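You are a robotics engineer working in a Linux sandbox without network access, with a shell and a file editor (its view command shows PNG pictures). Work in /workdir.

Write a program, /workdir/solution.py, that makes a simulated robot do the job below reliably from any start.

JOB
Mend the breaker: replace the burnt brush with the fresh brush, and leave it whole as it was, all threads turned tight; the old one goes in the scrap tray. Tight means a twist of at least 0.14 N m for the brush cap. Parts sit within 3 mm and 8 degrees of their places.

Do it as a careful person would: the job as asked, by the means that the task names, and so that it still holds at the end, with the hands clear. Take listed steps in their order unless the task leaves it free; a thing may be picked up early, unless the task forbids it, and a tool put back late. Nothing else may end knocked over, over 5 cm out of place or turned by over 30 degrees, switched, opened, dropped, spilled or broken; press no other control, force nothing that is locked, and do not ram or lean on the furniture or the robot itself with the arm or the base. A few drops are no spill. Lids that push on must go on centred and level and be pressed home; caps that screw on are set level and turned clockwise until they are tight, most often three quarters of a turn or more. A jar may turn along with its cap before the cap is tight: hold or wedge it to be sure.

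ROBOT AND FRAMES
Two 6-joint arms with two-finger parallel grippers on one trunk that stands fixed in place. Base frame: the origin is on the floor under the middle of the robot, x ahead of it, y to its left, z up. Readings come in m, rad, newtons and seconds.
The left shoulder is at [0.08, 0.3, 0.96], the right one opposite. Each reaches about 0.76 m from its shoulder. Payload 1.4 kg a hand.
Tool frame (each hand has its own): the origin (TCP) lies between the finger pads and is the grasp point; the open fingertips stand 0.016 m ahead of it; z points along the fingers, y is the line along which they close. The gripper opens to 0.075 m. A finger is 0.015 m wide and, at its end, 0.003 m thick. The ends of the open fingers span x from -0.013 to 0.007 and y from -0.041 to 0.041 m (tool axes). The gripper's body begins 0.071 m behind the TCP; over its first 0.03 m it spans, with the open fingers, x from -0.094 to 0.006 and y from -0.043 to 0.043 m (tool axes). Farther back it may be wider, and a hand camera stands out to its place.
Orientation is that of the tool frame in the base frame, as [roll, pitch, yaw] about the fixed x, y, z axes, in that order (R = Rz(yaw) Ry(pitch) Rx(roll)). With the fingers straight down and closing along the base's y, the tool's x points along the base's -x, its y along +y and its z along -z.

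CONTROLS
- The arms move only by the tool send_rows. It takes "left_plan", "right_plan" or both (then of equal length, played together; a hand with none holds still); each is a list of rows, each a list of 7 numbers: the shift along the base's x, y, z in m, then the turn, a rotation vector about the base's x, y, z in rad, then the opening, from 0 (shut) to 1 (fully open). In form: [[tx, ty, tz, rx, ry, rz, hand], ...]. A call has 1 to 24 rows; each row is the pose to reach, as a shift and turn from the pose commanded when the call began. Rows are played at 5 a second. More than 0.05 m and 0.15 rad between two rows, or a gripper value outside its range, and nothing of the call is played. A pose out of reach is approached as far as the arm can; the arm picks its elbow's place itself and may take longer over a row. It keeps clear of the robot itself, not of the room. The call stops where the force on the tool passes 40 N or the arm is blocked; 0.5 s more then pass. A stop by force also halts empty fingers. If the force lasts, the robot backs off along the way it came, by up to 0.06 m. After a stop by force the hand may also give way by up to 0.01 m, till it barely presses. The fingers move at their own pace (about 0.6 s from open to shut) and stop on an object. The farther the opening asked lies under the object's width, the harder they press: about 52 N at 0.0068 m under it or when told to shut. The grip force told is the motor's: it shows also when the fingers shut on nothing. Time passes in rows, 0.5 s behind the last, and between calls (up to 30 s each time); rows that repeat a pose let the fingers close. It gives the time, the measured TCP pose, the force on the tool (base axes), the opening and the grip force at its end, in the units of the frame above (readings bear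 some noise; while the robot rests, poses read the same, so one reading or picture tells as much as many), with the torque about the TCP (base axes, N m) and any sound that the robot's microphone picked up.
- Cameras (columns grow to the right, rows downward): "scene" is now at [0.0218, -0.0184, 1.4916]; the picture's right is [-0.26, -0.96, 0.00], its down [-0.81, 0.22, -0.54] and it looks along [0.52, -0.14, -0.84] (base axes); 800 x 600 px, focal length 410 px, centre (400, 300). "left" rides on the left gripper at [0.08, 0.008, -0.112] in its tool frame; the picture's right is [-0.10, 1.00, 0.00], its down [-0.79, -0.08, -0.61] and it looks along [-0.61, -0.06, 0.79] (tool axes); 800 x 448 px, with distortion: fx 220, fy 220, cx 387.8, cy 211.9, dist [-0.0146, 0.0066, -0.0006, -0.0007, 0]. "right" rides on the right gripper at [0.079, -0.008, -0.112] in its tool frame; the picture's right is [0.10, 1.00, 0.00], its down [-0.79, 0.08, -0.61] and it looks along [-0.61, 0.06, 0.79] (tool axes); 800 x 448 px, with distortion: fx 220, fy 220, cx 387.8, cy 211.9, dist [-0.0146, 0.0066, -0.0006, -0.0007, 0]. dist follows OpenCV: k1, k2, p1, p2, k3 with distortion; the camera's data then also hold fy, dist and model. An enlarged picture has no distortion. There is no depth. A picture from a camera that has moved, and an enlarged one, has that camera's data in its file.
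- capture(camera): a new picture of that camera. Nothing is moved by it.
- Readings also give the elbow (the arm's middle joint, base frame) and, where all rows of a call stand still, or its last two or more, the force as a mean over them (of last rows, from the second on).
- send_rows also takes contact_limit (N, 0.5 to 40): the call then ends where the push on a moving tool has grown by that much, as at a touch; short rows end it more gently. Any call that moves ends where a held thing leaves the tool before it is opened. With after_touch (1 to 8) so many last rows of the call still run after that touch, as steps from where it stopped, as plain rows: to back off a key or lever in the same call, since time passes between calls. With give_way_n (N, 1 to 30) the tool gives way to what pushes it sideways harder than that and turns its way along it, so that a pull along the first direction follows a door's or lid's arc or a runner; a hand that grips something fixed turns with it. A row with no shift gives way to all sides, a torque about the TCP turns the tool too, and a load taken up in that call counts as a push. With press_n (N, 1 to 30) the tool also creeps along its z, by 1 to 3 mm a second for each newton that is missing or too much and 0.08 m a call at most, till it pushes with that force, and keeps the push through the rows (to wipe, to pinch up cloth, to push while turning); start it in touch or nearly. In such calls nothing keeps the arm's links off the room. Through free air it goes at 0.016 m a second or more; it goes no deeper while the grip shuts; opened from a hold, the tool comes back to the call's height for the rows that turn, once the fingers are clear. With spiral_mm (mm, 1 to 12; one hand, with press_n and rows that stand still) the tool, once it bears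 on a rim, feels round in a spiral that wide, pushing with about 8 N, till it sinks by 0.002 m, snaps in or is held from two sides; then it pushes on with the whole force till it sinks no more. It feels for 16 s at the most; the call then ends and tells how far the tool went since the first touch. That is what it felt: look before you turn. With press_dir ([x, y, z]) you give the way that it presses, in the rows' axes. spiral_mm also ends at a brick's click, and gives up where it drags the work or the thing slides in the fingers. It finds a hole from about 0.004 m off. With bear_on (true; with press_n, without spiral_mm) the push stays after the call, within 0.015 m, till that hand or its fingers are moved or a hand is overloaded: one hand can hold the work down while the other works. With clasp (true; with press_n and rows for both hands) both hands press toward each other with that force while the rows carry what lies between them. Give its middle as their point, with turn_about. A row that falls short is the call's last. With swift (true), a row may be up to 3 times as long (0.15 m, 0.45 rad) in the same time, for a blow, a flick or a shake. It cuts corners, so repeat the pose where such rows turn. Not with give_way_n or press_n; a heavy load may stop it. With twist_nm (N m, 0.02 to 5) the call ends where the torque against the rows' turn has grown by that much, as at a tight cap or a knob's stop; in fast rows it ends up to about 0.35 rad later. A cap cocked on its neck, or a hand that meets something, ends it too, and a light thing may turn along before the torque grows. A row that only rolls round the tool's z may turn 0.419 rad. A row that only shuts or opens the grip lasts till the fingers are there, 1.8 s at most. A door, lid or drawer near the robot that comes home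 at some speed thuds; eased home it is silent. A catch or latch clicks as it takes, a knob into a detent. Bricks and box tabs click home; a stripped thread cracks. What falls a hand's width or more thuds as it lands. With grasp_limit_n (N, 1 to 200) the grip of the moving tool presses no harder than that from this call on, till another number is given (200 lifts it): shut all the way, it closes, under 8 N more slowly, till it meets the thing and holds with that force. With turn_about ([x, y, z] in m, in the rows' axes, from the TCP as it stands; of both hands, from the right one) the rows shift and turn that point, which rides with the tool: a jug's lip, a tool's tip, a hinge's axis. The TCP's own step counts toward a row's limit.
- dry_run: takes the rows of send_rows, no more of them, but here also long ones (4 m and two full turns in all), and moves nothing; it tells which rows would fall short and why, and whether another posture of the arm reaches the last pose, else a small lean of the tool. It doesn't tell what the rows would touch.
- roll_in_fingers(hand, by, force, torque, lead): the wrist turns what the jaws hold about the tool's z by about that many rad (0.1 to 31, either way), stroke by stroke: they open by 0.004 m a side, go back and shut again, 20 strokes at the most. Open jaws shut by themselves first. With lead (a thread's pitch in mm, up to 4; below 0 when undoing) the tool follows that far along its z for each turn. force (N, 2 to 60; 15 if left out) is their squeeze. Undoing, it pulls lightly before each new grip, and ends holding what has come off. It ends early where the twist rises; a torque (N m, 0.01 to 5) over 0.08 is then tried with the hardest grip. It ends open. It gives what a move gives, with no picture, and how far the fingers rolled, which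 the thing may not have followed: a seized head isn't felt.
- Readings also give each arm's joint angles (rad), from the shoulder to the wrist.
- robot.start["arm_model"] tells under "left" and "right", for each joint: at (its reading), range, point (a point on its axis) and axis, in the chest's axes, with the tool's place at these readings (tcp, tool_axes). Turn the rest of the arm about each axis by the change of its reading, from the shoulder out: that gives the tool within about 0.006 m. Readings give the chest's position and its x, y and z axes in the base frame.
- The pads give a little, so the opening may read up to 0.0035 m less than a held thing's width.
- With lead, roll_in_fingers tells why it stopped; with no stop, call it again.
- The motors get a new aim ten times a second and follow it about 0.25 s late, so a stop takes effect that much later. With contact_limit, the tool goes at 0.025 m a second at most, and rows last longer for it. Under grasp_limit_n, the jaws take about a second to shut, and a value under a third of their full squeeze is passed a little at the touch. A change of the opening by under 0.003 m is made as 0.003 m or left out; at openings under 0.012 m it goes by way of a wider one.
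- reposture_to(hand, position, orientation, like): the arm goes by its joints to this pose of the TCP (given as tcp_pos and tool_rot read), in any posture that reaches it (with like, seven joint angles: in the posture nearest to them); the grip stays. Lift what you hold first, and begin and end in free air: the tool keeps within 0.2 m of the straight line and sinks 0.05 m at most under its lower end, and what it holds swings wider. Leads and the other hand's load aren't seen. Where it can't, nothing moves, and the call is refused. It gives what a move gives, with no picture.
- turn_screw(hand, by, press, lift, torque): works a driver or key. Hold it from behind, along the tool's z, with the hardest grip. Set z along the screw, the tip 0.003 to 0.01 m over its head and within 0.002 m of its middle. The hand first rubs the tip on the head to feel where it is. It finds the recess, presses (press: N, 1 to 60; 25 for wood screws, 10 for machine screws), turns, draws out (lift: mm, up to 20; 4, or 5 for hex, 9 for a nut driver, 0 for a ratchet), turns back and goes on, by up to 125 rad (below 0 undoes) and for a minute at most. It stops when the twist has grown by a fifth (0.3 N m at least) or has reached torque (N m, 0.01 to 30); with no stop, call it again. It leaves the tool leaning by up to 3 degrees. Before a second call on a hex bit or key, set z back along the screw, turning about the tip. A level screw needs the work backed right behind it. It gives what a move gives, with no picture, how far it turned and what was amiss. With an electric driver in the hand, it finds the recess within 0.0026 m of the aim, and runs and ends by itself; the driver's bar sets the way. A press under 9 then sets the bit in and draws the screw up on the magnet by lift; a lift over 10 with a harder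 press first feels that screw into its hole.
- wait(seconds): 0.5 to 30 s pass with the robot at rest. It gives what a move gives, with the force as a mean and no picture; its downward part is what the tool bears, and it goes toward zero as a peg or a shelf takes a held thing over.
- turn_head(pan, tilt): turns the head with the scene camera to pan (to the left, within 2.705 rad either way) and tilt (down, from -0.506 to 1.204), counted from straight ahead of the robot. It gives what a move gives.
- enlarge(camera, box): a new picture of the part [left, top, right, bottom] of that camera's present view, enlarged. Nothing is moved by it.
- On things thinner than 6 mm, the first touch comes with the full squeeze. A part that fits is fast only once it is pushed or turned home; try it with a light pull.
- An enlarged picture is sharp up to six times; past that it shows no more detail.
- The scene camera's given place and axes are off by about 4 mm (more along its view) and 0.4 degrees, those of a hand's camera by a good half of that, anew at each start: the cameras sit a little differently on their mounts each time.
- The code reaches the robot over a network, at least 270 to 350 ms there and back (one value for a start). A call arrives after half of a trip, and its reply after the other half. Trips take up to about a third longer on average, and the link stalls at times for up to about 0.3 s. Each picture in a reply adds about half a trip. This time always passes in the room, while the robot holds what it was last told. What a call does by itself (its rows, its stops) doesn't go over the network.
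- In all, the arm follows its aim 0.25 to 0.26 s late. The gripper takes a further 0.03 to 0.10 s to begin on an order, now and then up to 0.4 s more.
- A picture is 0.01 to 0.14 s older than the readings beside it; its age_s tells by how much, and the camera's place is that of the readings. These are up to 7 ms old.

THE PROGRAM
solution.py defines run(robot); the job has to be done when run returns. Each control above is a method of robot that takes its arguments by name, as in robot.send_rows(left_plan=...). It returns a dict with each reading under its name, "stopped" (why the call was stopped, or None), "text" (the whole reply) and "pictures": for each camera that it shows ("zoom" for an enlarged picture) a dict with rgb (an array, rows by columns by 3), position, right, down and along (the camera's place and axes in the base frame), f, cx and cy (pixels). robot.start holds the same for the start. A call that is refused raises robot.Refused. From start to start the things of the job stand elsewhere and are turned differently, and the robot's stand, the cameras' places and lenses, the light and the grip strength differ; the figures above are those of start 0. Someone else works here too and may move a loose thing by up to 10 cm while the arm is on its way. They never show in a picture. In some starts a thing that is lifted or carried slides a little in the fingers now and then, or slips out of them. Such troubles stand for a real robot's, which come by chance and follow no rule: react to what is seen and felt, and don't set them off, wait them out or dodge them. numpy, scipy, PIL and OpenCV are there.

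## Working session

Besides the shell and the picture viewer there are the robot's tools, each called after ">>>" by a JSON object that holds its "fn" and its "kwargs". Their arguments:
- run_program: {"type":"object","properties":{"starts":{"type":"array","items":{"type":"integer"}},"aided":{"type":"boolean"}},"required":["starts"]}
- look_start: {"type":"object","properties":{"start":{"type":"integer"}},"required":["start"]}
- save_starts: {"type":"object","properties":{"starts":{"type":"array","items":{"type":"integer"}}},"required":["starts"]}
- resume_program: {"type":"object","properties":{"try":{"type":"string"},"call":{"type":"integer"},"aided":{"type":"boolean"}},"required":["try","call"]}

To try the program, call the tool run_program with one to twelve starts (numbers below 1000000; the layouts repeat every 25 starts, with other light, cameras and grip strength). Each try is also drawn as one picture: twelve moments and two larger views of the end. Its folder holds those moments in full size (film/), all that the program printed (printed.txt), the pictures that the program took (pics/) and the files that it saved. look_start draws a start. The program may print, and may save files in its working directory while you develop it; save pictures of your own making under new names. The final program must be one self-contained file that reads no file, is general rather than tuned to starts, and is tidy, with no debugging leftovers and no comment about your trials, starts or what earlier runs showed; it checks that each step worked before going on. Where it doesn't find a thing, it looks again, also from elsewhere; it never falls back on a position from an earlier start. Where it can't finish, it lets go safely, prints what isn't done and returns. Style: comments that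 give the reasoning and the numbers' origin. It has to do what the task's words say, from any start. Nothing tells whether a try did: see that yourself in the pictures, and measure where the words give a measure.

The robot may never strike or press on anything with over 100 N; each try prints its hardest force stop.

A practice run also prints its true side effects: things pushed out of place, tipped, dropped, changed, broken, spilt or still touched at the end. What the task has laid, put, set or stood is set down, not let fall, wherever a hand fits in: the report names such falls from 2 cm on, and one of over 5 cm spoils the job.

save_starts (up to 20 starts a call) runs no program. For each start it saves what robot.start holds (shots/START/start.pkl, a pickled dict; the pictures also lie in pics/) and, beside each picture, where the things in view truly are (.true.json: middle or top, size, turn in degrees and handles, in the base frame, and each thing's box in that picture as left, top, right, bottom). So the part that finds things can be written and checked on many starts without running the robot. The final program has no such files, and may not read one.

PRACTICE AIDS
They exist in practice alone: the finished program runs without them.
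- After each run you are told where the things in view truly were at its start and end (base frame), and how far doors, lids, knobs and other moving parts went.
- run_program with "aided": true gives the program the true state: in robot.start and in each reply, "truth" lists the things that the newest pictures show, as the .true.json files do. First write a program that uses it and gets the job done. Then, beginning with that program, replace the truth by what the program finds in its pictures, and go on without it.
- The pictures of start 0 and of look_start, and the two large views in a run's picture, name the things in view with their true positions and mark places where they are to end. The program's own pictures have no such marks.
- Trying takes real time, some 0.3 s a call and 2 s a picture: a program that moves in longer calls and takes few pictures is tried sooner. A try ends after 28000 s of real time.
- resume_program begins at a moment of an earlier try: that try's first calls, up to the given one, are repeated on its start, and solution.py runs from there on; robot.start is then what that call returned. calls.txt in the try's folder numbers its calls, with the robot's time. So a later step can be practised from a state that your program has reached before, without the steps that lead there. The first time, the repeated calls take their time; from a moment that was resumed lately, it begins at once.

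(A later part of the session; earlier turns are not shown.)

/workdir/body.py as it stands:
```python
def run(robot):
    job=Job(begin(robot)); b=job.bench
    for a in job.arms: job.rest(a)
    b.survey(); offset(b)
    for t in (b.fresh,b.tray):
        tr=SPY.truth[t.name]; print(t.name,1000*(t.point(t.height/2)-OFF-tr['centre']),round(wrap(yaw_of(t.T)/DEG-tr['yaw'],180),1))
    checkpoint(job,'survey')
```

```bash
cd /workdir; wc -l src/*.py harness.py body.py; cat src/a_geom.py src/b_fit.py
```

```text
  103 src/a_geom.py
  210 src/b_fit.py
  124 src/c_shapes.py
  238 src/d_arm.py
   65 src/e_look.py
  170 src/f_bench.py
  293 src/g_hands.py
  151 src/h_job.py
    2 src/z_run.py
   74 harness.py
    7 body.py
 1437 total
from itertools import takewhile

import cv2
import numpy as np
from scipy.ndimage import gaussian_filter1d, map_coordinates
from scipy.spatial.transform import Rotation

MM = 0.001
DEG = np.pi / 180
UP = np.array([0.0, 0.0, 1.0])


class Trouble(Exception):
    """A step did not work out; the text says what was seen or felt."""


# ---------------------------------------------------------------- poses (4 x 4 matrices)

def pose(p=(0, 0, 0), R=None):
    T = np.eye(4)
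    T[:3, 3] = p
    if R is not None:
        T[:3, :3] = R
    return T


def rot(v):
    return cv2.Rodrigues(np.array(v, float))[0]


def rotvec(R):
    return Rotation.from_matrix(R).as_rotvec()


def from_axes(axes):
    """The true rotation nearest to three rounded axes."""
    return Rotation.from_matrix(np.array(axes, float).T).as_matrix()


def inv(T):
    return pose(-T[:3, :3].T @ T[:3, 3], T[:3, :3].T)


def apply(T, P):
    return np.asarray(P, float) @ T[:3, :3].T + T[:3, 3]


def nudged(T, x):
    """T shifted by x[:3] and turned about its own origin by x[3:], both in the outer axes."""
    return pose(T[:3, 3] + x[:3], rot(x[3:6]) @ T[:3, :3])


def gap(T, goal):
    """The nudge that takes T to goal."""
    return np.r_[goal[:3, 3] - T[:3, 3], rotvec(goal[:3, :3] @ T[:3, :3].T)]


def raised(T, dz):
    return pose(UP * dz) @ T


def turned(T, centre, angle):
    """T turned about the plumb line through centre."""
    return upright(centre, angle) @ pose(-np.asarray(centre)) @ T


def line(T, goal, step=0.035, turn=0.11):
    """Evenly spaced poses after T up to goal; the steps leave room under a row's limits."""
    d = gap(T, goal)
    n = int(np.ceil(max(norm(d[:3]) / step, norm(d[3:]) / turn, 1e-9)))
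    return [nudged(T, d * (i + 1) / n) for i in range(n)]


def upright(p, yaw=0.0):
    return pose(p, rot(UP * yaw))


def yaw_of(T):
    return np.arctan2(T[1, 0], T[0, 0])


def tilt_of(T):
    return np.arccos(np.clip(T[2, 2], -1, 1))


def norm(v):
    return float(np.linalg.norm(v))


def wrap(a, period=2 * np.pi):
    return (a + period / 2) % period - period / 2


def tool_axes(heading, lean):
    """Fingers down, then leaning by `lean` toward `heading`; the jaws close level."""
    return rot(UP * heading) @ rot([0, -lean, 0]) @ np.diag([-1.0, 1.0, -1.0])


def spread(x, y, z, rx, ry, rz):
    """How far a pose may be off (one sigma), given in mm and degrees."""
    return np.array([x * MM, y * MM, z * MM, rx * DEG, ry * DEG, rz * DEG])


# ---------------------------------------------------------------- fitting outlines to pictures

# A part's outline is sought as a step in a mix of log(R, G, B): brightness and colour cast
# only add constants to these, so the steps keep their size under any light.
RED, TEAL, WOOD, BRASS = (1, -1, 0), (-1, 0, 1), (1, 0, -1), (0.6, 0.4, -1)
DARK, BRIGHT, WHITE, GREY = (-0.3, -0.4, -0.3), (0.3, 0.4, 0.3), (1, 0, 0), (0.8, -1.6, 0.8)
GLARE = (0.15, 0.2, 0.15)
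# Each cue has three mixes, of which the strongest counts: glossy parts change with the view,
# and pale ones lose their colour in a strong light.
CUES = {
    'red': [RED] * 3, 'teal': [TEAL] * 3, 'wood': [WOOD, WOOD, GLARE], 'brass': [BRASS, BRASS, GLARE],
    'white': [WHITE] * 3, 'bright': [BRIGHT] * 3, 'dark': [DARK] * 3,
    'grey': [GREY] * 3, 'black': [DARK, GREY, GREY], 'glossy': [DARK, BRIGHT, GREY],
}


def box(x, y, z):
    return np.array([(a, b, c) for a in x for b in y for c in z], float)


def lathe(profile, n=48):
    """Corners of a round solid about z, from its (radius, height) pairs."""
    a = np.arange(n) * 2 * np.pi / n
    return np.vstack([np.c_[r * np.cos(a), r * np.sin(a), np.full(n, z)] for r, z in profile])


def placed(T, parts):
    """A shape is a list of convex parts (corners, cue), the nearest first; cue None only hides."""
    return [(apply(T, V), cue) for V, cue in parts]


def hiding(parts):
    return [(V, None) for V, _ in parts]


class View:
    """An undistorted picture and the pose at which its camera was read."""

    def __init__(self, pic):
        rgb = np.asarray(pic['rgb'])
        self.f, self.c = float(pic['f']), np.array([pic['cx'], pic['cy']], float)
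        if pic.get('dist') is not None and np.any(pic['dist']):
            K = np.array([[self.f, 0, self.c[0] - 0.5], [0, self.f, self.c[1] - 0.5], [0, 0, 1]])
            rgb = cv2.undistort(rgb, K, np.array(pic['dist'], float))
        self.rgb = rgb.astype(np.float32)
        self.log = np.log(cv2.GaussianBlur(self.rgb, (0, 0), 0.8) + 12)
        self.read = pose(pic['position'], from_axes([pic['right'], pic['down'], pic['along']]))
        self.size = np.array(rgb.shape[1::-1])

    def project(self, P):
        """Pixels of points given in the camera's own frame."""
        return self.f * P[..., :2] / np.maximum(P[..., 2:], 0.01) + self.c

    def on_level(self, cam, uv, z):
        """Where the rays of pixels uv meet the height z, the camera standing at cam."""
        uv = np.asarray(uv, float)
        ray = np.concatenate([(uv - self.c) / self.f, np.ones(uv.shape[:-1] + (1,))], -1)
        ray = ray @ cam[:3, :3].T
        return cam[:3, 3] + ray * (z - cam[2, 3]) / np.minimum(ray[..., 2:], -1e-3)


def sample(img, uv):
    """Bilinear look-up; pixel centres lie at half numbers."""
    flat = (uv.reshape(-1, 2) - 0.5).T[::-1]
    out = [map_coordinates(img[..., k], flat, order=1, mode='nearest') for k in range(3)]
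    return np.stack(out, -1).reshape(uv.shape[:-1] + (3,))


class Outline:
    """Points along the visible outline of parts (in the camera's frame), tied to their corners."""

    def __init__(self, view, parts, step=6.0, margin=4):
        self.view = view
        hidden = np.zeros(view.size[::-1], np.uint8)
        rows, first = [np.zeros((0, 15))], 0
        for k, (V, cue) in enumerate(parts):
            if V[:, 2].min() > 0.015:
                uv = view.project(V)
                hull = cv2.convexHull(uv.astype(np.float32), returnPoints=False).ravel()
                if cue and len(hull) > 2:
                    rows.append(self._walk(uv, hull, first, k, cue, step, hidden))
                corners = np.clip(uv[hull] - 0.5, -9000, 9000).round().astype(np.int32)
                cv2.fillConvexPoly(hidden, corners, 1)
                cv2.polylines(hidden, [corners], True, 1, 2 * margin)
            first += len(V)
        rows = np.vstack(rows)
        self.a, self.b, self.part = rows[:, :3].T.astype(int)
        self.t, self.normal, self.cue = rows[:, 3:4], rows[:, 4:6], rows[:, 6:].reshape(-1, 3, 3)
        # How far off a right edge may be found: half a pixel, and 0.2 mm for the shapes' faults.
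        self.blur = np.hypot(0.5, view.f * 0.2 * MM / np.vstack([V for V, _ in parts])[self.a, 2])

    def _walk(self, uv, hull, first, k, cue, step, hidden):
        nxt = np.roll(hull, -1)
        d = uv[nxt] - uv[hull]
        length = np.hypot(*d.T) + 1e-9
        ends = np.cumsum(length)
        s = np.arange(step / 2, min(ends[-1], 20000), step)
        i = np.searchsorted(ends, s)
        t = 1 - (ends[i] - s) / length[i]
        p = uv[hull[i]] + d[i] * t[:, None]
        n = d[i][:, ::-1] * [1, -1] / length[i, None]
        n *= np.sign(((p - uv[hull].mean(0)) * n).sum(1))[:, None]
        ok = ((p > 5) & (p < self.view.size - 5)).all(1)
        ok[ok] = hidden[p[ok, 1].astype(int), p[ok, 0].astype(int)] == 0
        return np.c_[hull[i] + first, nxt[i] + first, np.full(len(s), k), t, n,
                     np.tile(np.ravel(CUES[cue]), (len(s), 1))][ok]

    def pixels(self, parts):
        V = np.vstack([V for V, _ in parts])
        return self.view.project(V[self.a] * (1 - self.t) + V[self.b] * self.t)

    def seek(self, uv, reach):
        """For each point the way along its normal to the best edge within reach, and its contrast."""
        s = np.arange(-reach - 5, reach + 5.01, 0.5)
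        line = uv[:, None] + s[:, None] * self.normal[:, None]
        along = self.normal[:, None, ::-1] * [1.5, -1.5]
        rgb = sum(sample(self.view.rgb, line + k * along) for k in (-1, 0, 1)) / 3
        log = np.log(gaussian_filter1d(rgb, 1.0, axis=1) + 12)
        drop = -6 * gaussian_filter1d(log, 2.4, axis=1, order=1)
        drop = np.einsum('nsc,nkc->nsk', drop, self.cue).max(2)
        peak = (drop >= np.roll(drop, 1, 1)) & (drop >= np.roll(drop, -1, 1)) & (abs(s) <= reach)
        score = np.tanh(drop / 0.25) * peak * np.exp(-0.5 * (s / (1.2 * reach)) ** 2)
        j = np.clip(score.argmax(1), 10, len(s) - 11)
        rows = np.arange(len(uv))[:, None]
        # The log shifts an edge toward its dark side, so the fine place is taken from the plain
        # colours: the steepest point of the change from the inner to the outer colour.
        near = rgb[rows, j[:, None] + np.arange(-10, 11)]
        change = near[:, 14:17].mean(1) - near[:, 4:7].mean(1)
        slope = gaussian_filter1d((near * change[:, None]).sum(2), 1.6, axis=1, order=1)
        m = 7 + slope[:, 7:14].argmax(1)
        lo, mid, hi = slope[rows, m[:, None] + [-1, 0, 1]].T
        fine = m - 10 + np.clip(0.5 * (lo - hi) / np.minimum(lo - 2 * mid + hi, -1e-6), -1, 1)
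        return s[j] + 0.5 * fine, (drop * (score > 0))[rows[:, 0], j]


class Fit:
    """Moves the numbers x of model(x), a list of parts for each view, till the outlines match.

    spread is how far x may lie from zero (one sigma). share is the part of the outline that
    found its edge, spread_left what doubt remains.
    """

    def __init__(self, views, model, spread, start=None):
        self.views, self.model, self.spread = views, model, np.asarray(spread, float)
        self.x = np.zeros(len(self.spread)) if start is None else np.array(start, float)
        self.share, self.count, self.spread_left = 0.0, 0, self.spread

    def _linear(self, step):
        parts = self.model(self.x)
        lines = [Outline(v, p, step) for v, p in zip(self.views, parts)]
        uv = [o.pixels(p) for o, p in zip(lines, parts)]
        moved = [self.model(self.x + 1e-3 * e) for e in np.diag(self.spread)]
        J = [np.stack([o.pixels(m[k]) - uv[k] for m in moved], -1) / (1e-3 * self.spread)
             for k, o in enumerate(lines)]
        return lines, uv, J

    def search(self, widths=(32, 22, 15, 10, 7, 5), tries=700, seed=0):
        """Coarse stage: an ever narrower random search for the best inside-outside contrast."""
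        rng = np.random.default_rng(seed)
        cov = np.diag(self.spread ** 2)
        for width in widths:
            lines, uv, J = self._linear(14.0)
            if sum(map(len, uv)) < 8:
                break
            soft = [cv2.GaussianBlur(v.log, (0, 0), width / 3) for v in self.views]
            dx = np.zeros(len(self.x))
            for _ in range(2):
                trial = dx + rng.standard_normal((tries, len(dx))) @ np.linalg.cholesky(cov).T
                score = -0.4 * (((self.x + trial) / self.spread) ** 2).sum(1)
                for o, p, j, img in zip(lines, uv, J, soft):
                    at = p + np.einsum('nij,tj->tni', j, trial)
                    ends = [np.clip(at + k * 0.6 * width * o.normal, 0, o.view.size - 1).astype(int)
                            for k in (-1, 1)]
                    inner, outer = [img[e[..., 1], e[..., 0]] for e in ends]
                    contrast = np.einsum('tnc,nkc->tnk', inner - outer, o.cue).max(2)
                    score += np.tanh(contrast / 0.3).sum(1)
                best = trial[np.argsort(-score)[:tries // 12]]
                dx = best.mean(0)
                cov = 0.3 * cov + np.atleast_2d(np.cov(best.T))
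            self.x = self.x + dx
        return self

    def refine(self, reaches=(10, 7, 5, 3, 3)):
        """Fine stage: least squares on the found edges, with outliers weighed down."""
        prior = np.diag(self.spread ** -2.0)
        for reach in reaches:
            lines, uv, J = self._linear(5.0)
            if sum(map(len, uv)) < 8:
                self.share, self.count = 0.0, 0
                break
            found = [o.seek(p, reach) if len(p) else (np.zeros(0),) * 2 for o, p in zip(lines, uv)]
            way, contrast = [np.concatenate(c) for c in zip(*found)]
            A = np.vstack([np.einsum('ni,nij->nj', o.normal, j) for o, j in zip(lines, J)])
            trust = np.clip(contrast / 0.12 - 0.3, 0, 1)
            blur = np.concatenate([o.blur for o in lines])
            dx = np.zeros(len(self.x))
            for scale in np.geomspace(reach, reach / 5, 6):
                # Neighbouring points err together: about eight count as one.
                w = trust / (1 + ((way - A @ dx) / np.maximum(scale, 1.2 * blur)) ** 2) ** 2 / (8 * blur ** 2)
                H = (A.T * w) @ A + prior
                dx = np.linalg.solve(H, (A.T * w) @ way - prior @ self.x)
            self.x = self.x + dx
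            self.lines, self.left = lines, way - A @ dx
            self.good = (abs(self.left) < 2.4 * blur) & (trust > 0.3)
            self.share, self.count = float(self.good.mean()), int(self.good.sum())
            self.cov = np.linalg.inv(H)
            self.spread_left = np.sqrt(np.diag(self.cov))
        return self
```

```bash
cd /workdir; cat src/c_shapes.py src/d_arm.py
```

```text
# ---------------------------------------------------------------- the things' shapes

# All sizes are in metres and were measured by fitting these outlines to close-up pictures.
# The motor's frame lies on the table under the brush holder, x along the motor away from its
# shaft. Every loose part has its frame in the middle of its foot.
TABLE = 0.74


def lying(profile):
    """A round solid about the motor's axis, from its (radius, x) pairs."""
    return lathe(profile) @ np.array([[0, 0, -1.0], [0, 1, 0], [1, 0, 0]]) + [0, 0, 0.058]


def brick(length, width, low, high):
    return box([-length / 2, length / 2], [-width / 2, width / 2], [low, high])


def rounded(length, width, radius, high):
    ring = lathe([(radius, 0), (radius, high)], 24) @ rot(UP * 7.5 * DEG)
    return ring + np.sign(ring) * [length / 2 - radius, width / 2 - radius, 0]


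def above(shape, z):
    """What shows of a shape that is sunk that deep in something."""
    return [(np.maximum(V, [-1, -1, z]), cue) for V, cue in shape if V[:, 2].max() > z]


MOTOR = [
    (brick(0.018, 0.011, 0.122, 0.122), 'dark'),                                # slot
    (lathe([(0.013, 0.1115), (0.013, 0.121), (0.012, 0.122)]), 'brass'),        # holder
    (lathe([(0.0206, 0.111)]), 'bright'),                                       # spigot
    (lathe([(0.0275, 0.106)]), 'bright'),                                       # boss
    (box([-0.1152, -0.0548], [-0.0152, 0.0152], [0.1049]), 'white'),            # label
    (lying([(0.046, -0.137), (0.046, -0.128)]), None),                          # seams
    (lying([(0.046, -0.044), (0.046, -0.03)]), None),
    (lying([(0.046, -0.13), (0.046, -0.04)]), 'teal'),                          # housing
    (lying([(0.044, -0.034), (0.044, 0.0256), (0.04, 0.038), (0.03, 0.044)]), 'teal'),
    (lying([(0.049, -0.1446), (0.049, -0.1369)]), 'white'),                     # flange
    (box([-0.1393, 0.0437], [-0.062, 0.062], [0, 0.0096]), 'wood'),             # cradle
]
BLOCK = [(brick(0.052, 0.0442, 0, 0.0134), 'wood')]
TRAY = [(rounded(0.1085, 0.088, 0.009, 0.028), 'grey')]
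COVER = [(lathe([(0.0258, 0), (0.0251, 0.0372), (0.0225, 0.04)]), 'red')]
CAP = [(lathe([(0.0155, 0.03)]), 'glossy'), (lathe([(0.017, 0), (0.017, 0.027)]), 'black')]


def brush(head_cue):
    return [(brick(0.0164, 0.0096, 0.0317, 0.0437), head_cue),
            (brick(0.014, 0.008, 0.023, 0.0317), None),                         # spring
            (brick(0.017, 0.01, 0, 0.022), 'black')]


# Heights over the table at which the parts' feet sit, and the holder's mouth.
COVER_SEAT, CAP_SEAT, BRUSH_SEAT, MOUTH = 0.106, 0.111, 0.092, 0.122
BLOCK_SEAT, TRAY_FLOOR = 0.003, 0.004


PADS = 0.009        # the fingers pinch this far ahead of the TCP, 7 mm behind their tips
# Sections of a finger in the tool frame, measured from its pad: tip, knee and root.
FINGER = [box([0.0065, -0.006], [0, 0.0029], [0.016]), box([0.0063, -0.033], [0, 0.0076], [-0.0103]),
          box([0.006, -0.073], [0, 0.0285], [-0.06])]
PALM = box([-0.094, 0.006], [-0.065, 0.065], [-0.11, -0.06])
HAND_CAMERA = box([0.055, 0.11], [-0.03, 0.03], [-0.135, -0.09])


def both_fingers(corners, width):
    return [(corners + [0, width / 2, 0]) * [1, side, 1] for side in (1, -1)]


def hand_shape(width):
    tip, knee, root = FINGER
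    return [(V, None) for V in both_fingers(np.r_[tip, knee], width)
            + both_fingers(np.r_[knee, root], width) + [PALM]]


def finger_edges(width):
    """The outer edges of the fingers' front faces; the inner edges shine, so they are hidden."""
    tip, knee, root = [V[:2] for V in FINGER]
    inner = np.array([tip[0] - UP * 1.5 * MM, root[0], root[0] + [0, MM, 0]])
    seam = np.array([knee[0], knee[1] - [0, MM, 0], knee[0] - UP * MM])
    parts = [(inner, None), (seam, None), (np.r_[tip, knee], 'black'), (np.r_[knee, root], 'black')]
    return [(V, cue) for corners, cue in parts for V in both_fingers(corners, width)]


def hand_points(width):
    """Points all over the hand, for keeping it clear of things."""
    tip, knee, root = FINGER
    finger = np.vstack([a + (b - a) * t for a, b in ((tip, knee), (knee, root)) for t in (0, 0.33, 0.67)])
    solids = [box(*np.linspace(V.min(0), V.max(0), n).T) for V, n in ((PALM, 5), (HAND_CAMERA, 3))]
    return np.vstack(both_fingers(finger, width) + solids)


class Thing:
    """A shape and where it is believed to be.

    Loose parts also have their width between the jaws and the height at which they are pinched.
    """

    def __init__(self, name, shape, T, width=0.0, grip=0.0, is_round=False):
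        self.name, self.whole, self.shape, self.T = name, shape, shape, T
        self.width, self.grip, self.is_round = width, grip, is_round
        self.low = np.array([V.min(0) for V, _ in shape])
        self.high = np.array([V.max(0) for V, _ in shape])
        self.height = self.high[:, 2].max()
        self.corners = box(*np.c_[self.low.min(0), self.high.max(0)])

    def sink(self, depth):
        self.shape = above(self.whole, depth)

    def point(self, height=0.0):
        return apply(self.T, UP * height)

    def top(self):
        return apply(self.T, self.corners)[:, 2].max()

    def carries(self, other):
        return other is not self and bool(self.distance(other.T[None, :3, 3]) < 0.002)

    def distance(self, P):
        """How near the points P come to the boxes round its parts."""
        P = apply(inv(self.T), P)[:, None]
        return np.linalg.norm(np.maximum(np.maximum(self.low - P, P - self.high), 0), axis=2).min()


# ---------------------------------------------------------------- the arms

JAWS = 0.075
# Friction lets each joint trail its aim by this much, and it takes about PRESLIDE of travel to
# build that lag up; both were measured by reversing small moves in free air.
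LAG = np.array([0.27, 0.58, 0.56, 0.45, 0.42, 0.40]) * DEG
PRESLIDE = 0.2 * DEG
GEAR_PLAY = 0.15 * DEG


class Chain:
    """An arm's joints as the robot itself reckons them."""

    def __init__(self, start, side):
        model = start['arm_model'][side]
        real = [i for i, (low, high) in enumerate(model['range']) if high > low]
        chest = pose(start['chest position'], from_axes(start['chest axes']))
        self.home = np.array(model['at'])[real]
        self.low, self.high = np.array(model['range'])[real].T
        self.points = apply(chest, model['point'])[real]
        axes = np.array(model['axis'])[real] @ chest[:3, :3].T
        self.axes = axes / np.linalg.norm(axes, axis=1, keepdims=True)
        self.tool = chest @ pose(model['tcp'], from_axes(model['tool_axes']))

    def forward(self, q):
        """The tool's pose, its Jacobian and a point on each joint."""
        T, axes, points = np.eye(4), np.zeros((6, 3)), np.zeros((6, 3))
        for i, (axis, point) in enumerate(zip(self.axes, self.points)):
            axes[i], points[i] = T[:3, :3] @ axis, apply(T, point)
            R = rot(axis * (q[i] - self.home[i]))
            T = T @ pose(point - R @ point, R)
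        T = T @ self.tool
        return T, np.c_[np.cross(axes, T[:3, 3] - points), axes].T, points

    def solve(self, goal, q):
        """Joint angles for goal, sought from q, and by how much they miss it."""
        weight = np.array([1, 1, 1, 0.2, 0.2, 0.2])
        for _ in range(30):
            T, J, _ = self.forward(q)
            miss, J = gap(T, goal) * weight, J * weight[:, None]
            if norm(miss) < 1e-5:
                break
            dq = np.linalg.solve(J.T @ J + 2e-5 * np.eye(6), J.T @ miss)
            q = np.clip(q + dq * min(1, 0.4 / max(abs(dq).max(), 1e-9)), self.low, self.high)
        return q, norm(miss)


class Errors:
    """A Kalman filter on why the tool is not where it is read.

    Its state has six numbers each for the joints' zeros, their sag under the arm's weight, their
    gear play, the arm's base, and a rest that fades as the arm moves on.
    """
    REST = spread(0.8, 0.8, 0.8, 0.17, 0.17, 0.12)

    def __init__(self, chain):
        self.chain, self.play = chain, np.zeros(6)
        self.x = np.zeros(30)
        self.x[12] = -0.8 * GEAR_PLAY       # no weight holds the base joint to one side of its play
        self.P = np.diag(np.r_[np.array([1, 1.5, 1.5, 4, 2, 3]) * DEG, [1 * DEG] * 6, [0.06 * DEG] * 6,
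                               spread(25, 15, 10, 0.7, 0.7, 1), self.REST] ** 2)
        # However large the joints' errors, the fingertips lie within a centimetre or so.
        F = self.effect(chain.home)[:3]
        self.P -= self.P @ F.T @ np.linalg.solve(F @ self.P @ F.T + np.eye(3) * 0.011 ** 2, F @ self.P)

    def effect(self, q):
        """The matrix from the state to the nudge from the read to the true tool."""
        T, J, points = self.chain.forward(q)
        # Rough link masses in kg: only the way the load changes with posture matters.
        links = [(1, 1.2, (points[1] + points[2]) / 2), (2, 1.0, (points[2] + points[3]) / 2),
                 (3, 0.4, points[4]), (5, 0.8, (points[5] + T[:3, 3]) / 2)]
        load = sum((np.arange(6) <= last) * mass * ((c - points)[:, 0] * J[4] - (c - points)[:, 1] * J[3])
                   for last, mass, c in links)
        base = np.eye(6)
        base[:3, 3:] = np.cross(np.eye(3), T[:3, 3] - points[0]).T
        return np.c_[J, J * load, J * self.play, base, np.eye(6)]

    def moved(self, dq):
        self.play = np.clip(self.play + dq / GEAR_PLAY, -1, 1)
        keep = np.r_[np.ones(24), [np.exp(-norm(dq) / 0.5 - min(norm(dq), 0.02))] * 6]
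        self.x *= keep
        self.P *= np.outer(keep, keep)
        self.P[24:, 24:] += np.diag(self.REST ** 2 * (1 - keep[24:] ** 2))

    def belief(self, q):
        """The nudge and its covariance, with a little room for the outlines' own faults."""
        F = self.effect(q)
        return F @ self.x, F @ self.P @ F.T + np.diag(spread(0.2, 0.2, 0.2, 0.06, 0.06, 0.06) ** 2)

    def learn(self, q, mean, cov):
        """Takes over what a picture has made of belief(q)."""
        before, doubt = self.belief(q)
        gain = np.linalg.solve(doubt, self.effect(q) @ self.P).T
        self.x += gain @ (mean - before)
        self.P -= gain @ (doubt - cov) @ gain.T
        self.P = (self.P + self.P.T) / 2


class Arm:
    """Moves a hand by its true pose, and keeps track of the thing in it."""

    def __init__(self, robot, side):
        self.robot, self.side = robot, side
        self.chain = Chain(robot.start, side)
        self.errors = Errors(self.chain)
        self.q, self.lag = self.chain.home, np.zeros(6)
        self.held, self.hold = None, np.eye(4)
        self.take(robot.start)
        self.opening, self.sign = self.width, 1 if side == 'left' else -1
        self.lens = View(robot.start['pictures'][side])
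        self.given_mount = self.mount = inv(self.read) @ self.lens.read
        self.knows_itself = False

    def take(self, reply):
        def get(name):
            return np.array(reply[f'{self.side}_{name}'], float)

        self.force, self.torque = get('wrist_force'), get('wrist_torque')
        self.width, self.text = float(get('gripper_width')), reply['text']
        self.stands_at(pose(get('tcp_pos'), Rotation.from_euler('xyz', get('tool_rot')).as_matrix()))

    def stands_at(self, read):
        q = self.chain.solve(read, self.q)[0]
        self.errors.moved(q - self.q)
        self.read, self.q, self.lag = read, q, self.lag + self.q - q
        self.update()

    def update(self):
        self.T = nudged(self.read, self.errors.effect(self.q) @ self.errors.x)
        if self.held:
            self.held.T = self.T @ self.hold

    def holds(self):
        return abs(self.width - self.held.width) < 3.5 * MM

    def joints_for(self, goal, q):
        """Joint readings that put the true tool at goal, and by how much they miss it."""
        for _ in range(2):
            q, miss = self.chain.solve(nudged(goal, -self.errors.effect(q) @ self.errors.x), q)
        return q, miss

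    def reaches(self, goal, ease=0.6):
        """Whether goal is within reach.

        Ease 1 leaves 15 degrees at each joint and the elbow bent by 55: straighter, it moves
        half a degree and more for each millimetre, and fine work gets hard.
        """
        q, miss = self.joints_for(goal, self.chain.home)
        room = np.minimum(q - self.chain.low, self.chain.high - q).min()
        J = self.chain.forward(q)[1] * [[1], [1], [1], [0.2], [0.2], [0.2]]
        return miss < 1e-4 and min(room / (15 * DEG), np.linalg.svd(J)[1][-1] / 0.045) > ease

    def send(self, rows, **options):
        rows = [[float(v) for v in row] + [float(np.clip(self.opening / JAWS, 0, 1))] for row in rows]
        reply = self.robot.send_rows(**{f'{self.side}_plan': rows}, **options)
        self.take(reply)
        return reply['stopped']

    def follow(self, goals, free=True, **options):
        """Plays true tool poses, one a row, leading each joint by its lag. Returns why it stopped."""
        for k in range(0, len(goals), 24):
            q, lead, rows = self.q, np.clip(self.lag, -LAG, LAG), []
            aim = self.chain.forward(self.q + self.lag)[0]
            for goal in goals[k:k + 24]:
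                last, q = q, self.joints_for(goal, q)[0]
                lead += (LAG * np.sign(q - last) - lead) * (1 - np.exp(-abs(q - last) / PRESLIDE))
                rows.append(gap(aim, self.chain.forward(q + lead)[0]))
            self.lag = q + lead - self.q
            stopped = self.send(rows, **options)
            if stopped:
                # The robot takes its aim back along the rows, to where the tool has got.
                way = np.linspace(np.r_[[np.zeros(6)], rows][:-1], rows, 10).reshape(-1, 6)
                along = (way - gap(aim, self.read)) @ (rows[-1] * [1, 1, 1, 0.003, 0.003, 0.003])
                aim = nudged(aim, way[abs(along).argmin()])
                self.lag = (self.chain.solve(aim, self.q)[0] - self.q) * ('measured' not in stopped)
                return stopped
            if free:
                self.lag = (self.lag + lead) / 2    # what is left over is made up by the next move
        return None

    def move(self, goal, step=0.035):
        """A straight move through free air."""
        for _ in range(3):
            stopped = self.follow(line(self.T, goal, step))
            if not stopped:
                return
            if 'held thing' not in stopped or self.held:
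                break
        raise Trouble(f'the {self.side} arm {stopped}')

    def settle(self, goal, within=1.0 * MM):
        """Creeps up on goal; each step lands about a millimetre off, so it may take several."""
        self.move(goal)
        for _ in range(7):
            d = gap(self.T, goal)
            if norm(d[:3]) < within and norm(d[3:]) < 0.6 * DEG * within / MM:
                break
            self.move(goal)

    def jaws(self, opening, force=None):
        """Opens or shuts the fingers where they stand."""
        self.opening = opening
        options = {} if force is None else {'grasp_limit_n': force}
        for _ in range(4):
            before = self.width
            if self.send([np.zeros(6)], **options):
                self.lag = np.zeros(6)
            if abs(self.width - opening) < 1.5 * MM or abs(self.width - before) < 0.5 * MM:
                break

    def picture(self, at=None, times=2.0):
        """The hand camera's view, enlarged round the point at."""
        if at is None:
            picture = self.robot.capture(camera=self.side)['pictures'][self.side]
        else:
            half = self.lens.size / (2 * times)
            middle = self.lens.project(apply(inv(self.T @ self.mount), at))
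            middle = np.clip(middle, half, self.lens.size - half)
            corners = [int(v) for v in np.r_[middle - half, middle + half]]
            picture = self.robot.enlarge(camera=self.side, box=corners)['pictures']['zoom']
        view = View(picture)
        self.stands_at(view.read @ inv(self.given_mount))
        return view

    def find_fingers(self):
        """Finds how the camera really sits on the hand; two openings give the fingers' distance."""
        views, edges = [], []
        for opening in (0.02, JAWS):
            self.jaws(opening)
            views.append(self.picture(apply(self.T, UP * -0.005), 3.6))
            edges.append(finger_edges(self.width))
        fit = Fit(views, lambda x: [placed(inv(pose(x) @ self.given_mount), e) for e in edges], [2.5 * MM] * 3)
        if fit.search((20, 14, 10, 7, 5, 4)).refine((6, 4, 3, 3)).share < 0.7:
            return False
        self.mount = pose(fit.x) @ self.given_mount
        return True
```

```bash
cd /workdir; cat src/e_look.py src/f_bench.py
```

```text
# ---------------------------------------------------------------- looking with a hand's camera

class Sight:
    """One picture, fitted with the tool's pose and the poses of the loose things.

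    loose maps things to their spread; a held thing's is in tool axes, about the pads.
    Things that are neither loose nor fixed only hide what lies behind them.
    """

    def __init__(self, arm, view, things, fixed, loose):
        self.arm, self.fixed, self.loose = arm, fixed, loose
        self.mean, cov = arm.errors.belief(arm.q)
        self.root = np.linalg.cholesky(cov)
        self.hand = Thing('hand', hand_shape(arm.width), arm.T)
        # Seen from above, the taller of two things hides the other.
        others = sorted((t for t in things if t is not arm.held), key=lambda t: -t.top())
        self.order = [t for t in (arm.held, self.hand) if t] + others
        self.owner = np.concatenate([[k] * len(t.shape) for k, t in enumerate(self.order)])
        self.fit = Fit([view], self.model, np.ones(6 + 6 * len(loose)))

    def poses(self, u):
        arm = self.arm
        tool = nudged(arm.read, self.mean + self.root @ u[:6])
        found = {self.hand: tool, arm.held: tool @ arm.hold}
        for (thing, sigma), x in zip(self.loose.items(), u[6:].reshape(-1, 6)):
            if thing is arm.held:
                found[thing] = tool @ nudged(pose(UP * PADS), sigma * x) @ pose(UP * -PADS) @ arm.hold
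            else:
                found[thing] = nudged(thing.T, sigma * x)
        return found

    def model(self, u):
        found = self.poses(u)
        back, parts = inv(found[self.hand] @ self.arm.mount), []
        for thing in self.order:
            shape = thing.shape if thing in self.fixed or thing in self.loose else hiding(thing.shape)
            parts += placed(back @ found.get(thing, thing.T), shape)
        return [parts]

    def tally(self, thing):
        """How many points of a thing's outline are in view, and the share that found an edge."""
        if not self.fit.count:
            return 0, 0.0
        good = self.fit.good[self.owner[self.fit.lines[0].part] == self.order.index(thing)]
        return len(good), float(good.mean()) if len(good) else 0.0

    def sound(self):
        """A right fit finds about nine tenths of each outline, a wrong one under half."""
        count, share = self.tally(self.fixed[0])
        if count >= 60 and share < 0.62 or count < 60 and not self.loose:
            return False
        return all(count >= 10 and share >= 0.6 for count, share in map(self.tally, self.loose))

    def accept(self):
        arm, u = self.arm, self.fit.x
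        found = self.poses(u)
        arm.errors.learn(arm.q, self.mean + self.root @ u[:6],
                         self.root @ self.fit.cov[:6, :6] @ self.root.T)
        for thing in self.loose:
            thing.T = found[thing]
        if arm.held:
            arm.hold = inv(found[self.hand]) @ found[arm.held]
        arm.update()


# ---------------------------------------------------------------- the bench, from the head's camera

class TopView:
    """The head camera's picture laid flat on the table, with its colours taken against the mat's."""
    CELL, CORNER, CELLS = 0.0025, np.array([0.15, -0.5]), (240, 440)

    def __init__(self, view, camera):
        self.view, self.camera = view, camera
        self.xy = self.CORNER + self.CELL * np.moveaxis(np.indices(self.CELLS), 0, -1)
        self.mat = np.zeros(2)
        tint = self.tint(0.0)[:120]
        green = (tint[..., 0] < -0.06) & (tint[..., 0] > -0.27) & (tint[..., 1] < -0.05)
        if green.sum() < 500:
            raise Trouble('the green mat is not in view')
        self.mat = np.median(tint[green], axis=0)
        mat = np.pad(cv2.medianBlur(self.mask('mat', 0.0).astype(np.uint8), 5), 1)
        self.bare = cv2.distanceTransform(mat, cv2.DIST_L2, 5)[1:-1, 1:-1] * self.CELL

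    def tint(self, height):
        """log(R/G) and log(B/G) of what stands that high over each cell, less the mat's."""
        P = np.dstack([self.xy, np.full(self.CELLS, TABLE + height)])
        uv = self.view.project(apply(inv(self.camera), P))
        log = sample(self.view.log, uv)
        tint = log[..., [0, 2]] - log[..., [1]] - self.mat
        return np.where(((uv > 0) & (uv < self.view.size)).all(2)[..., None], tint, 9.0)

    def mask(self, colour, height):
        """Against the mat grey reads (0.15, 0.12), teal (-0.2, 0.13), wood (0.33, -0.14), red over 0.3."""
        r, b = np.moveaxis(self.tint(height), -1, 0)
        return {'mat': (abs(r) < 0.09) & (abs(b) < 0.075),
                'teal': (r < -0.07) & (b > 0.05),
                'wood': (r > 0.1) & (b < 0.02) & (r - b > 0.16),
                'grey': (r > 0.06) & (r < 0.26) & (b > 0.055) & (b < 0.3),
                'red': (r > 0.14) & (b > -0.02) & (b < 0.3)}[colour]

    def patches(self, colour, height, length, width, most=3):
        """The best places (score, pose) of a rectangle of that colour with none of it round about."""
        mask = self.mask(colour, height).astype(np.float32)
        n = int((length / 2 + 0.035) / self.CELL)
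        grid = self.CELL * np.moveaxis(np.indices((2 * n + 1,) * 2) - n, 0, -1)
        yaws = np.arange(0, 180, 10) * DEG if length > width else [0.0]
        scores = []
        for yaw in yaws:
            out = (abs(grid @ rot(UP * yaw)[:2, :2]) - [length / 2, width / 2]).max(2)
            inside, ring = out <= 0, (out > 0.004) & (out < 0.016)
            scores.append(cv2.filter2D(mask, -1, inside / inside.sum() - ring / ring.sum()))
        best, which, found = np.max(scores, 0), np.argmax(scores, 0), []
        for _ in range(most):
            cell = np.unravel_index(best.argmax(), best.shape)
            if best[cell] > 0.15:
                found.append(upright([*self.xy[cell], TABLE], yaws[which[cell]]))
            best[np.linalg.norm(self.xy - self.xy[cell], axis=2) < width] = -1
        return found


class Bench:
    """What stands where on the table."""
    # The plate that carries the arms, as it shows in the head camera's picture.
    PLATE = Thing('robot', [(box([-0.3, 0.16], [-0.4, 0.4], [0.7, 0.865]), None)], np.eye(4))

    def __init__(self, robot):
        self.robot = robot
        nowhere = pose([5, 0, 0])
        self.motor = Thing('motor', MOTOR, nowhere)
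        self.block = Thing('block', BLOCK, nowhere)
        self.tray = Thing('scrap tray', TRAY, nowhere)
        # The grips keep the fingertips 2 mm or more over whatever the part sits in.
        self.cover = Thing('cover', COVER, nowhere, 0.0505, 0.019, is_round=True)
        self.cap = Thing('cap', CAP, nowhere, 0.0335, 0.015, is_round=True)
        self.burnt = Thing('burnt brush', brush('glossy'), nowhere, 0.0165, 0.041)
        self.fresh = Thing('fresh brush', brush('brass'), nowhere, 0.0165, 0.041)
        self.things = [self.motor, self.block, self.tray, self.cover, self.cap, self.burnt, self.fresh]
        self.burnt.sink(MOUTH - BRUSH_SEAT)
        self.fresh.sink(self.block.height - BLOCK_SEAT)
        self.fault = np.zeros(6)        # of the head camera's given pose

    def seat(self, height):
        return raised(self.motor.T, height)

    def face(self, pan, tilt):
        self.robot.turn_head(pan=float(pan), tilt=float(tilt))

    def overview(self):
        self.view = View(self.robot.capture(camera='scene')['pictures']['scene'])
        self.top = TopView(self.view, nudged(self.view.read, self.fault))
        return self.top

    def close_up(self, point, times):
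        half = self.view.size / (2 * times)
        middle = np.clip(self.view.project(apply(inv(self.view.read), point)), half, self.view.size - half)
        corners = [int(v) for v in np.r_[middle - half, middle + half]]
        return View(self.robot.enlarge(camera='scene', box=corners)['pictures']['zoom'])

    def fit(self, view, shape, T, sigma, camera_sigma=1e-7, front=()):
        """The share of the outline that fits near T, the pose, and the camera's fault."""
        hiders = [part for thing in front for part in placed(thing.T, hiding(thing.shape))]

        def model(x):
            return [placed(inv(nudged(view.read, self.fault + x[6:])), hiders + placed(nudged(T, x), shape))]

        fit = Fit([view], model, np.r_[sigma + 1e-7, camera_sigma * np.ones(6)])
        fit.search(view.f / 0.8 * np.array([12, 8, 5.5, 4, 3]) * MM, tries=400).refine()
        return fit.share * (fit.count > 15), nudged(T, fit.x), self.fault + fit.x[6:]

    def find_motor(self):
        shape = placed(pose(UP * COVER_SEAT), COVER) + MOTOR[3:]
        for T in self.top.patches('teal', 0.065, 0.17, 0.09):
            view = self.close_up(T[:3, 3] + UP * 0.06, 3.5)
            # The teal housing's middle lies 45 mm behind the holder, one way or the other.
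            share, T, fault = max((self.fit(view, shape, T @ upright([0, 0, 0], flip) @ pose([0.045, 0, 0]),
                                            spread(8, 8, 0, 0, 0, 6), spread(4, 4, 5, 0.4, 0.4, 0.4))
                                   for flip in (0, np.pi)), key=lambda found: found[0])
            if share > 0.6:
                self.motor.T, self.fault = T, fault
                self.cover.T, self.cap.T, self.burnt.T = map(self.seat, (COVER_SEAT, CAP_SEAT, BRUSH_SEAT))
                return True
        return False

    def find(self, thing, shape, colour, height):
        """Finds the block or the tray; both are so near square that either way round is tried."""
        size = thing.high[0] - thing.low[0]
        for T in self.top.patches(colour, height, *size[:2], most=4):
            if self.motor.distance(T[None, :3, 3]) < 0.02:
                continue
            view = self.close_up(T[:3, 3], 5.0)
            share, T, _ = max((self.fit(view, shape, T @ upright([0, 0, 0], turn), spread(5, 5, 0, 0, 0, 10),
                                        front=[self.motor] * (thing is self.block))
                               for turn in (0, np.pi / 2)), key=lambda found: found[0])
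            if share > 0.6:
                thing.T = T
                return True
        return False

    def find_tray(self):
        return self.find(self.tray, TRAY, 'grey', 0.02)

    def find_block(self):
        found = self.find(self.block, placed(pose(UP * BLOCK_SEAT), self.fresh.shape) + BLOCK, 'wood', 0.01)
        self.fresh.T = raised(self.block.T, BLOCK_SEAT)
        return found

    def survey(self):
        """Looks the table over, from further head poses if something is missing."""
        for pan, tilt in ((0.1, 1.1), (0.45, 1.0), (-0.3, 1.0), (0.1, 0.85)):
            self.face(pan, tilt)
            self.overview()
            if self.find_motor() and self.find_block() and self.find_tray():
                return
        raise Trouble('the motor, the fresh brush and the scrap tray are not all in view')

    def room(self, P, but=()):
        """How near the points P come to anything that stands on the table, or to the robot."""
        return min(t.distance(P) for t in self.things + [self.PLATE] if t not in but)

    def bare(self, P):
        """How far the mat is bare round the places under the points P."""
        cells = np.round((P[:, :2] - self.top.CORNER) / self.top.CELL).astype(int)
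        return self.top.bare[tuple(np.clip(cells, 0, np.array(self.top.CELLS) - 1).T)]

    def free_spots(self, radius):
        """Places with bare mat that far round, the nearest to the holder first.

        All are on the robot's side of the motor, away from the leaflet that stands behind it.
        """
        spots = self.top.xy[::6, ::6][self.top.bare[::6, ::6] >= radius]
        off = spots - self.motor.point()[:2]
        across = self.motor.T[:2, 1] * np.sign(self.motor.T[0, 1])
        order = np.argsort(np.linalg.norm(off, axis=1))
        return [upright([*spots[k], TABLE]) for k in order if off[k] @ across < 0]
```

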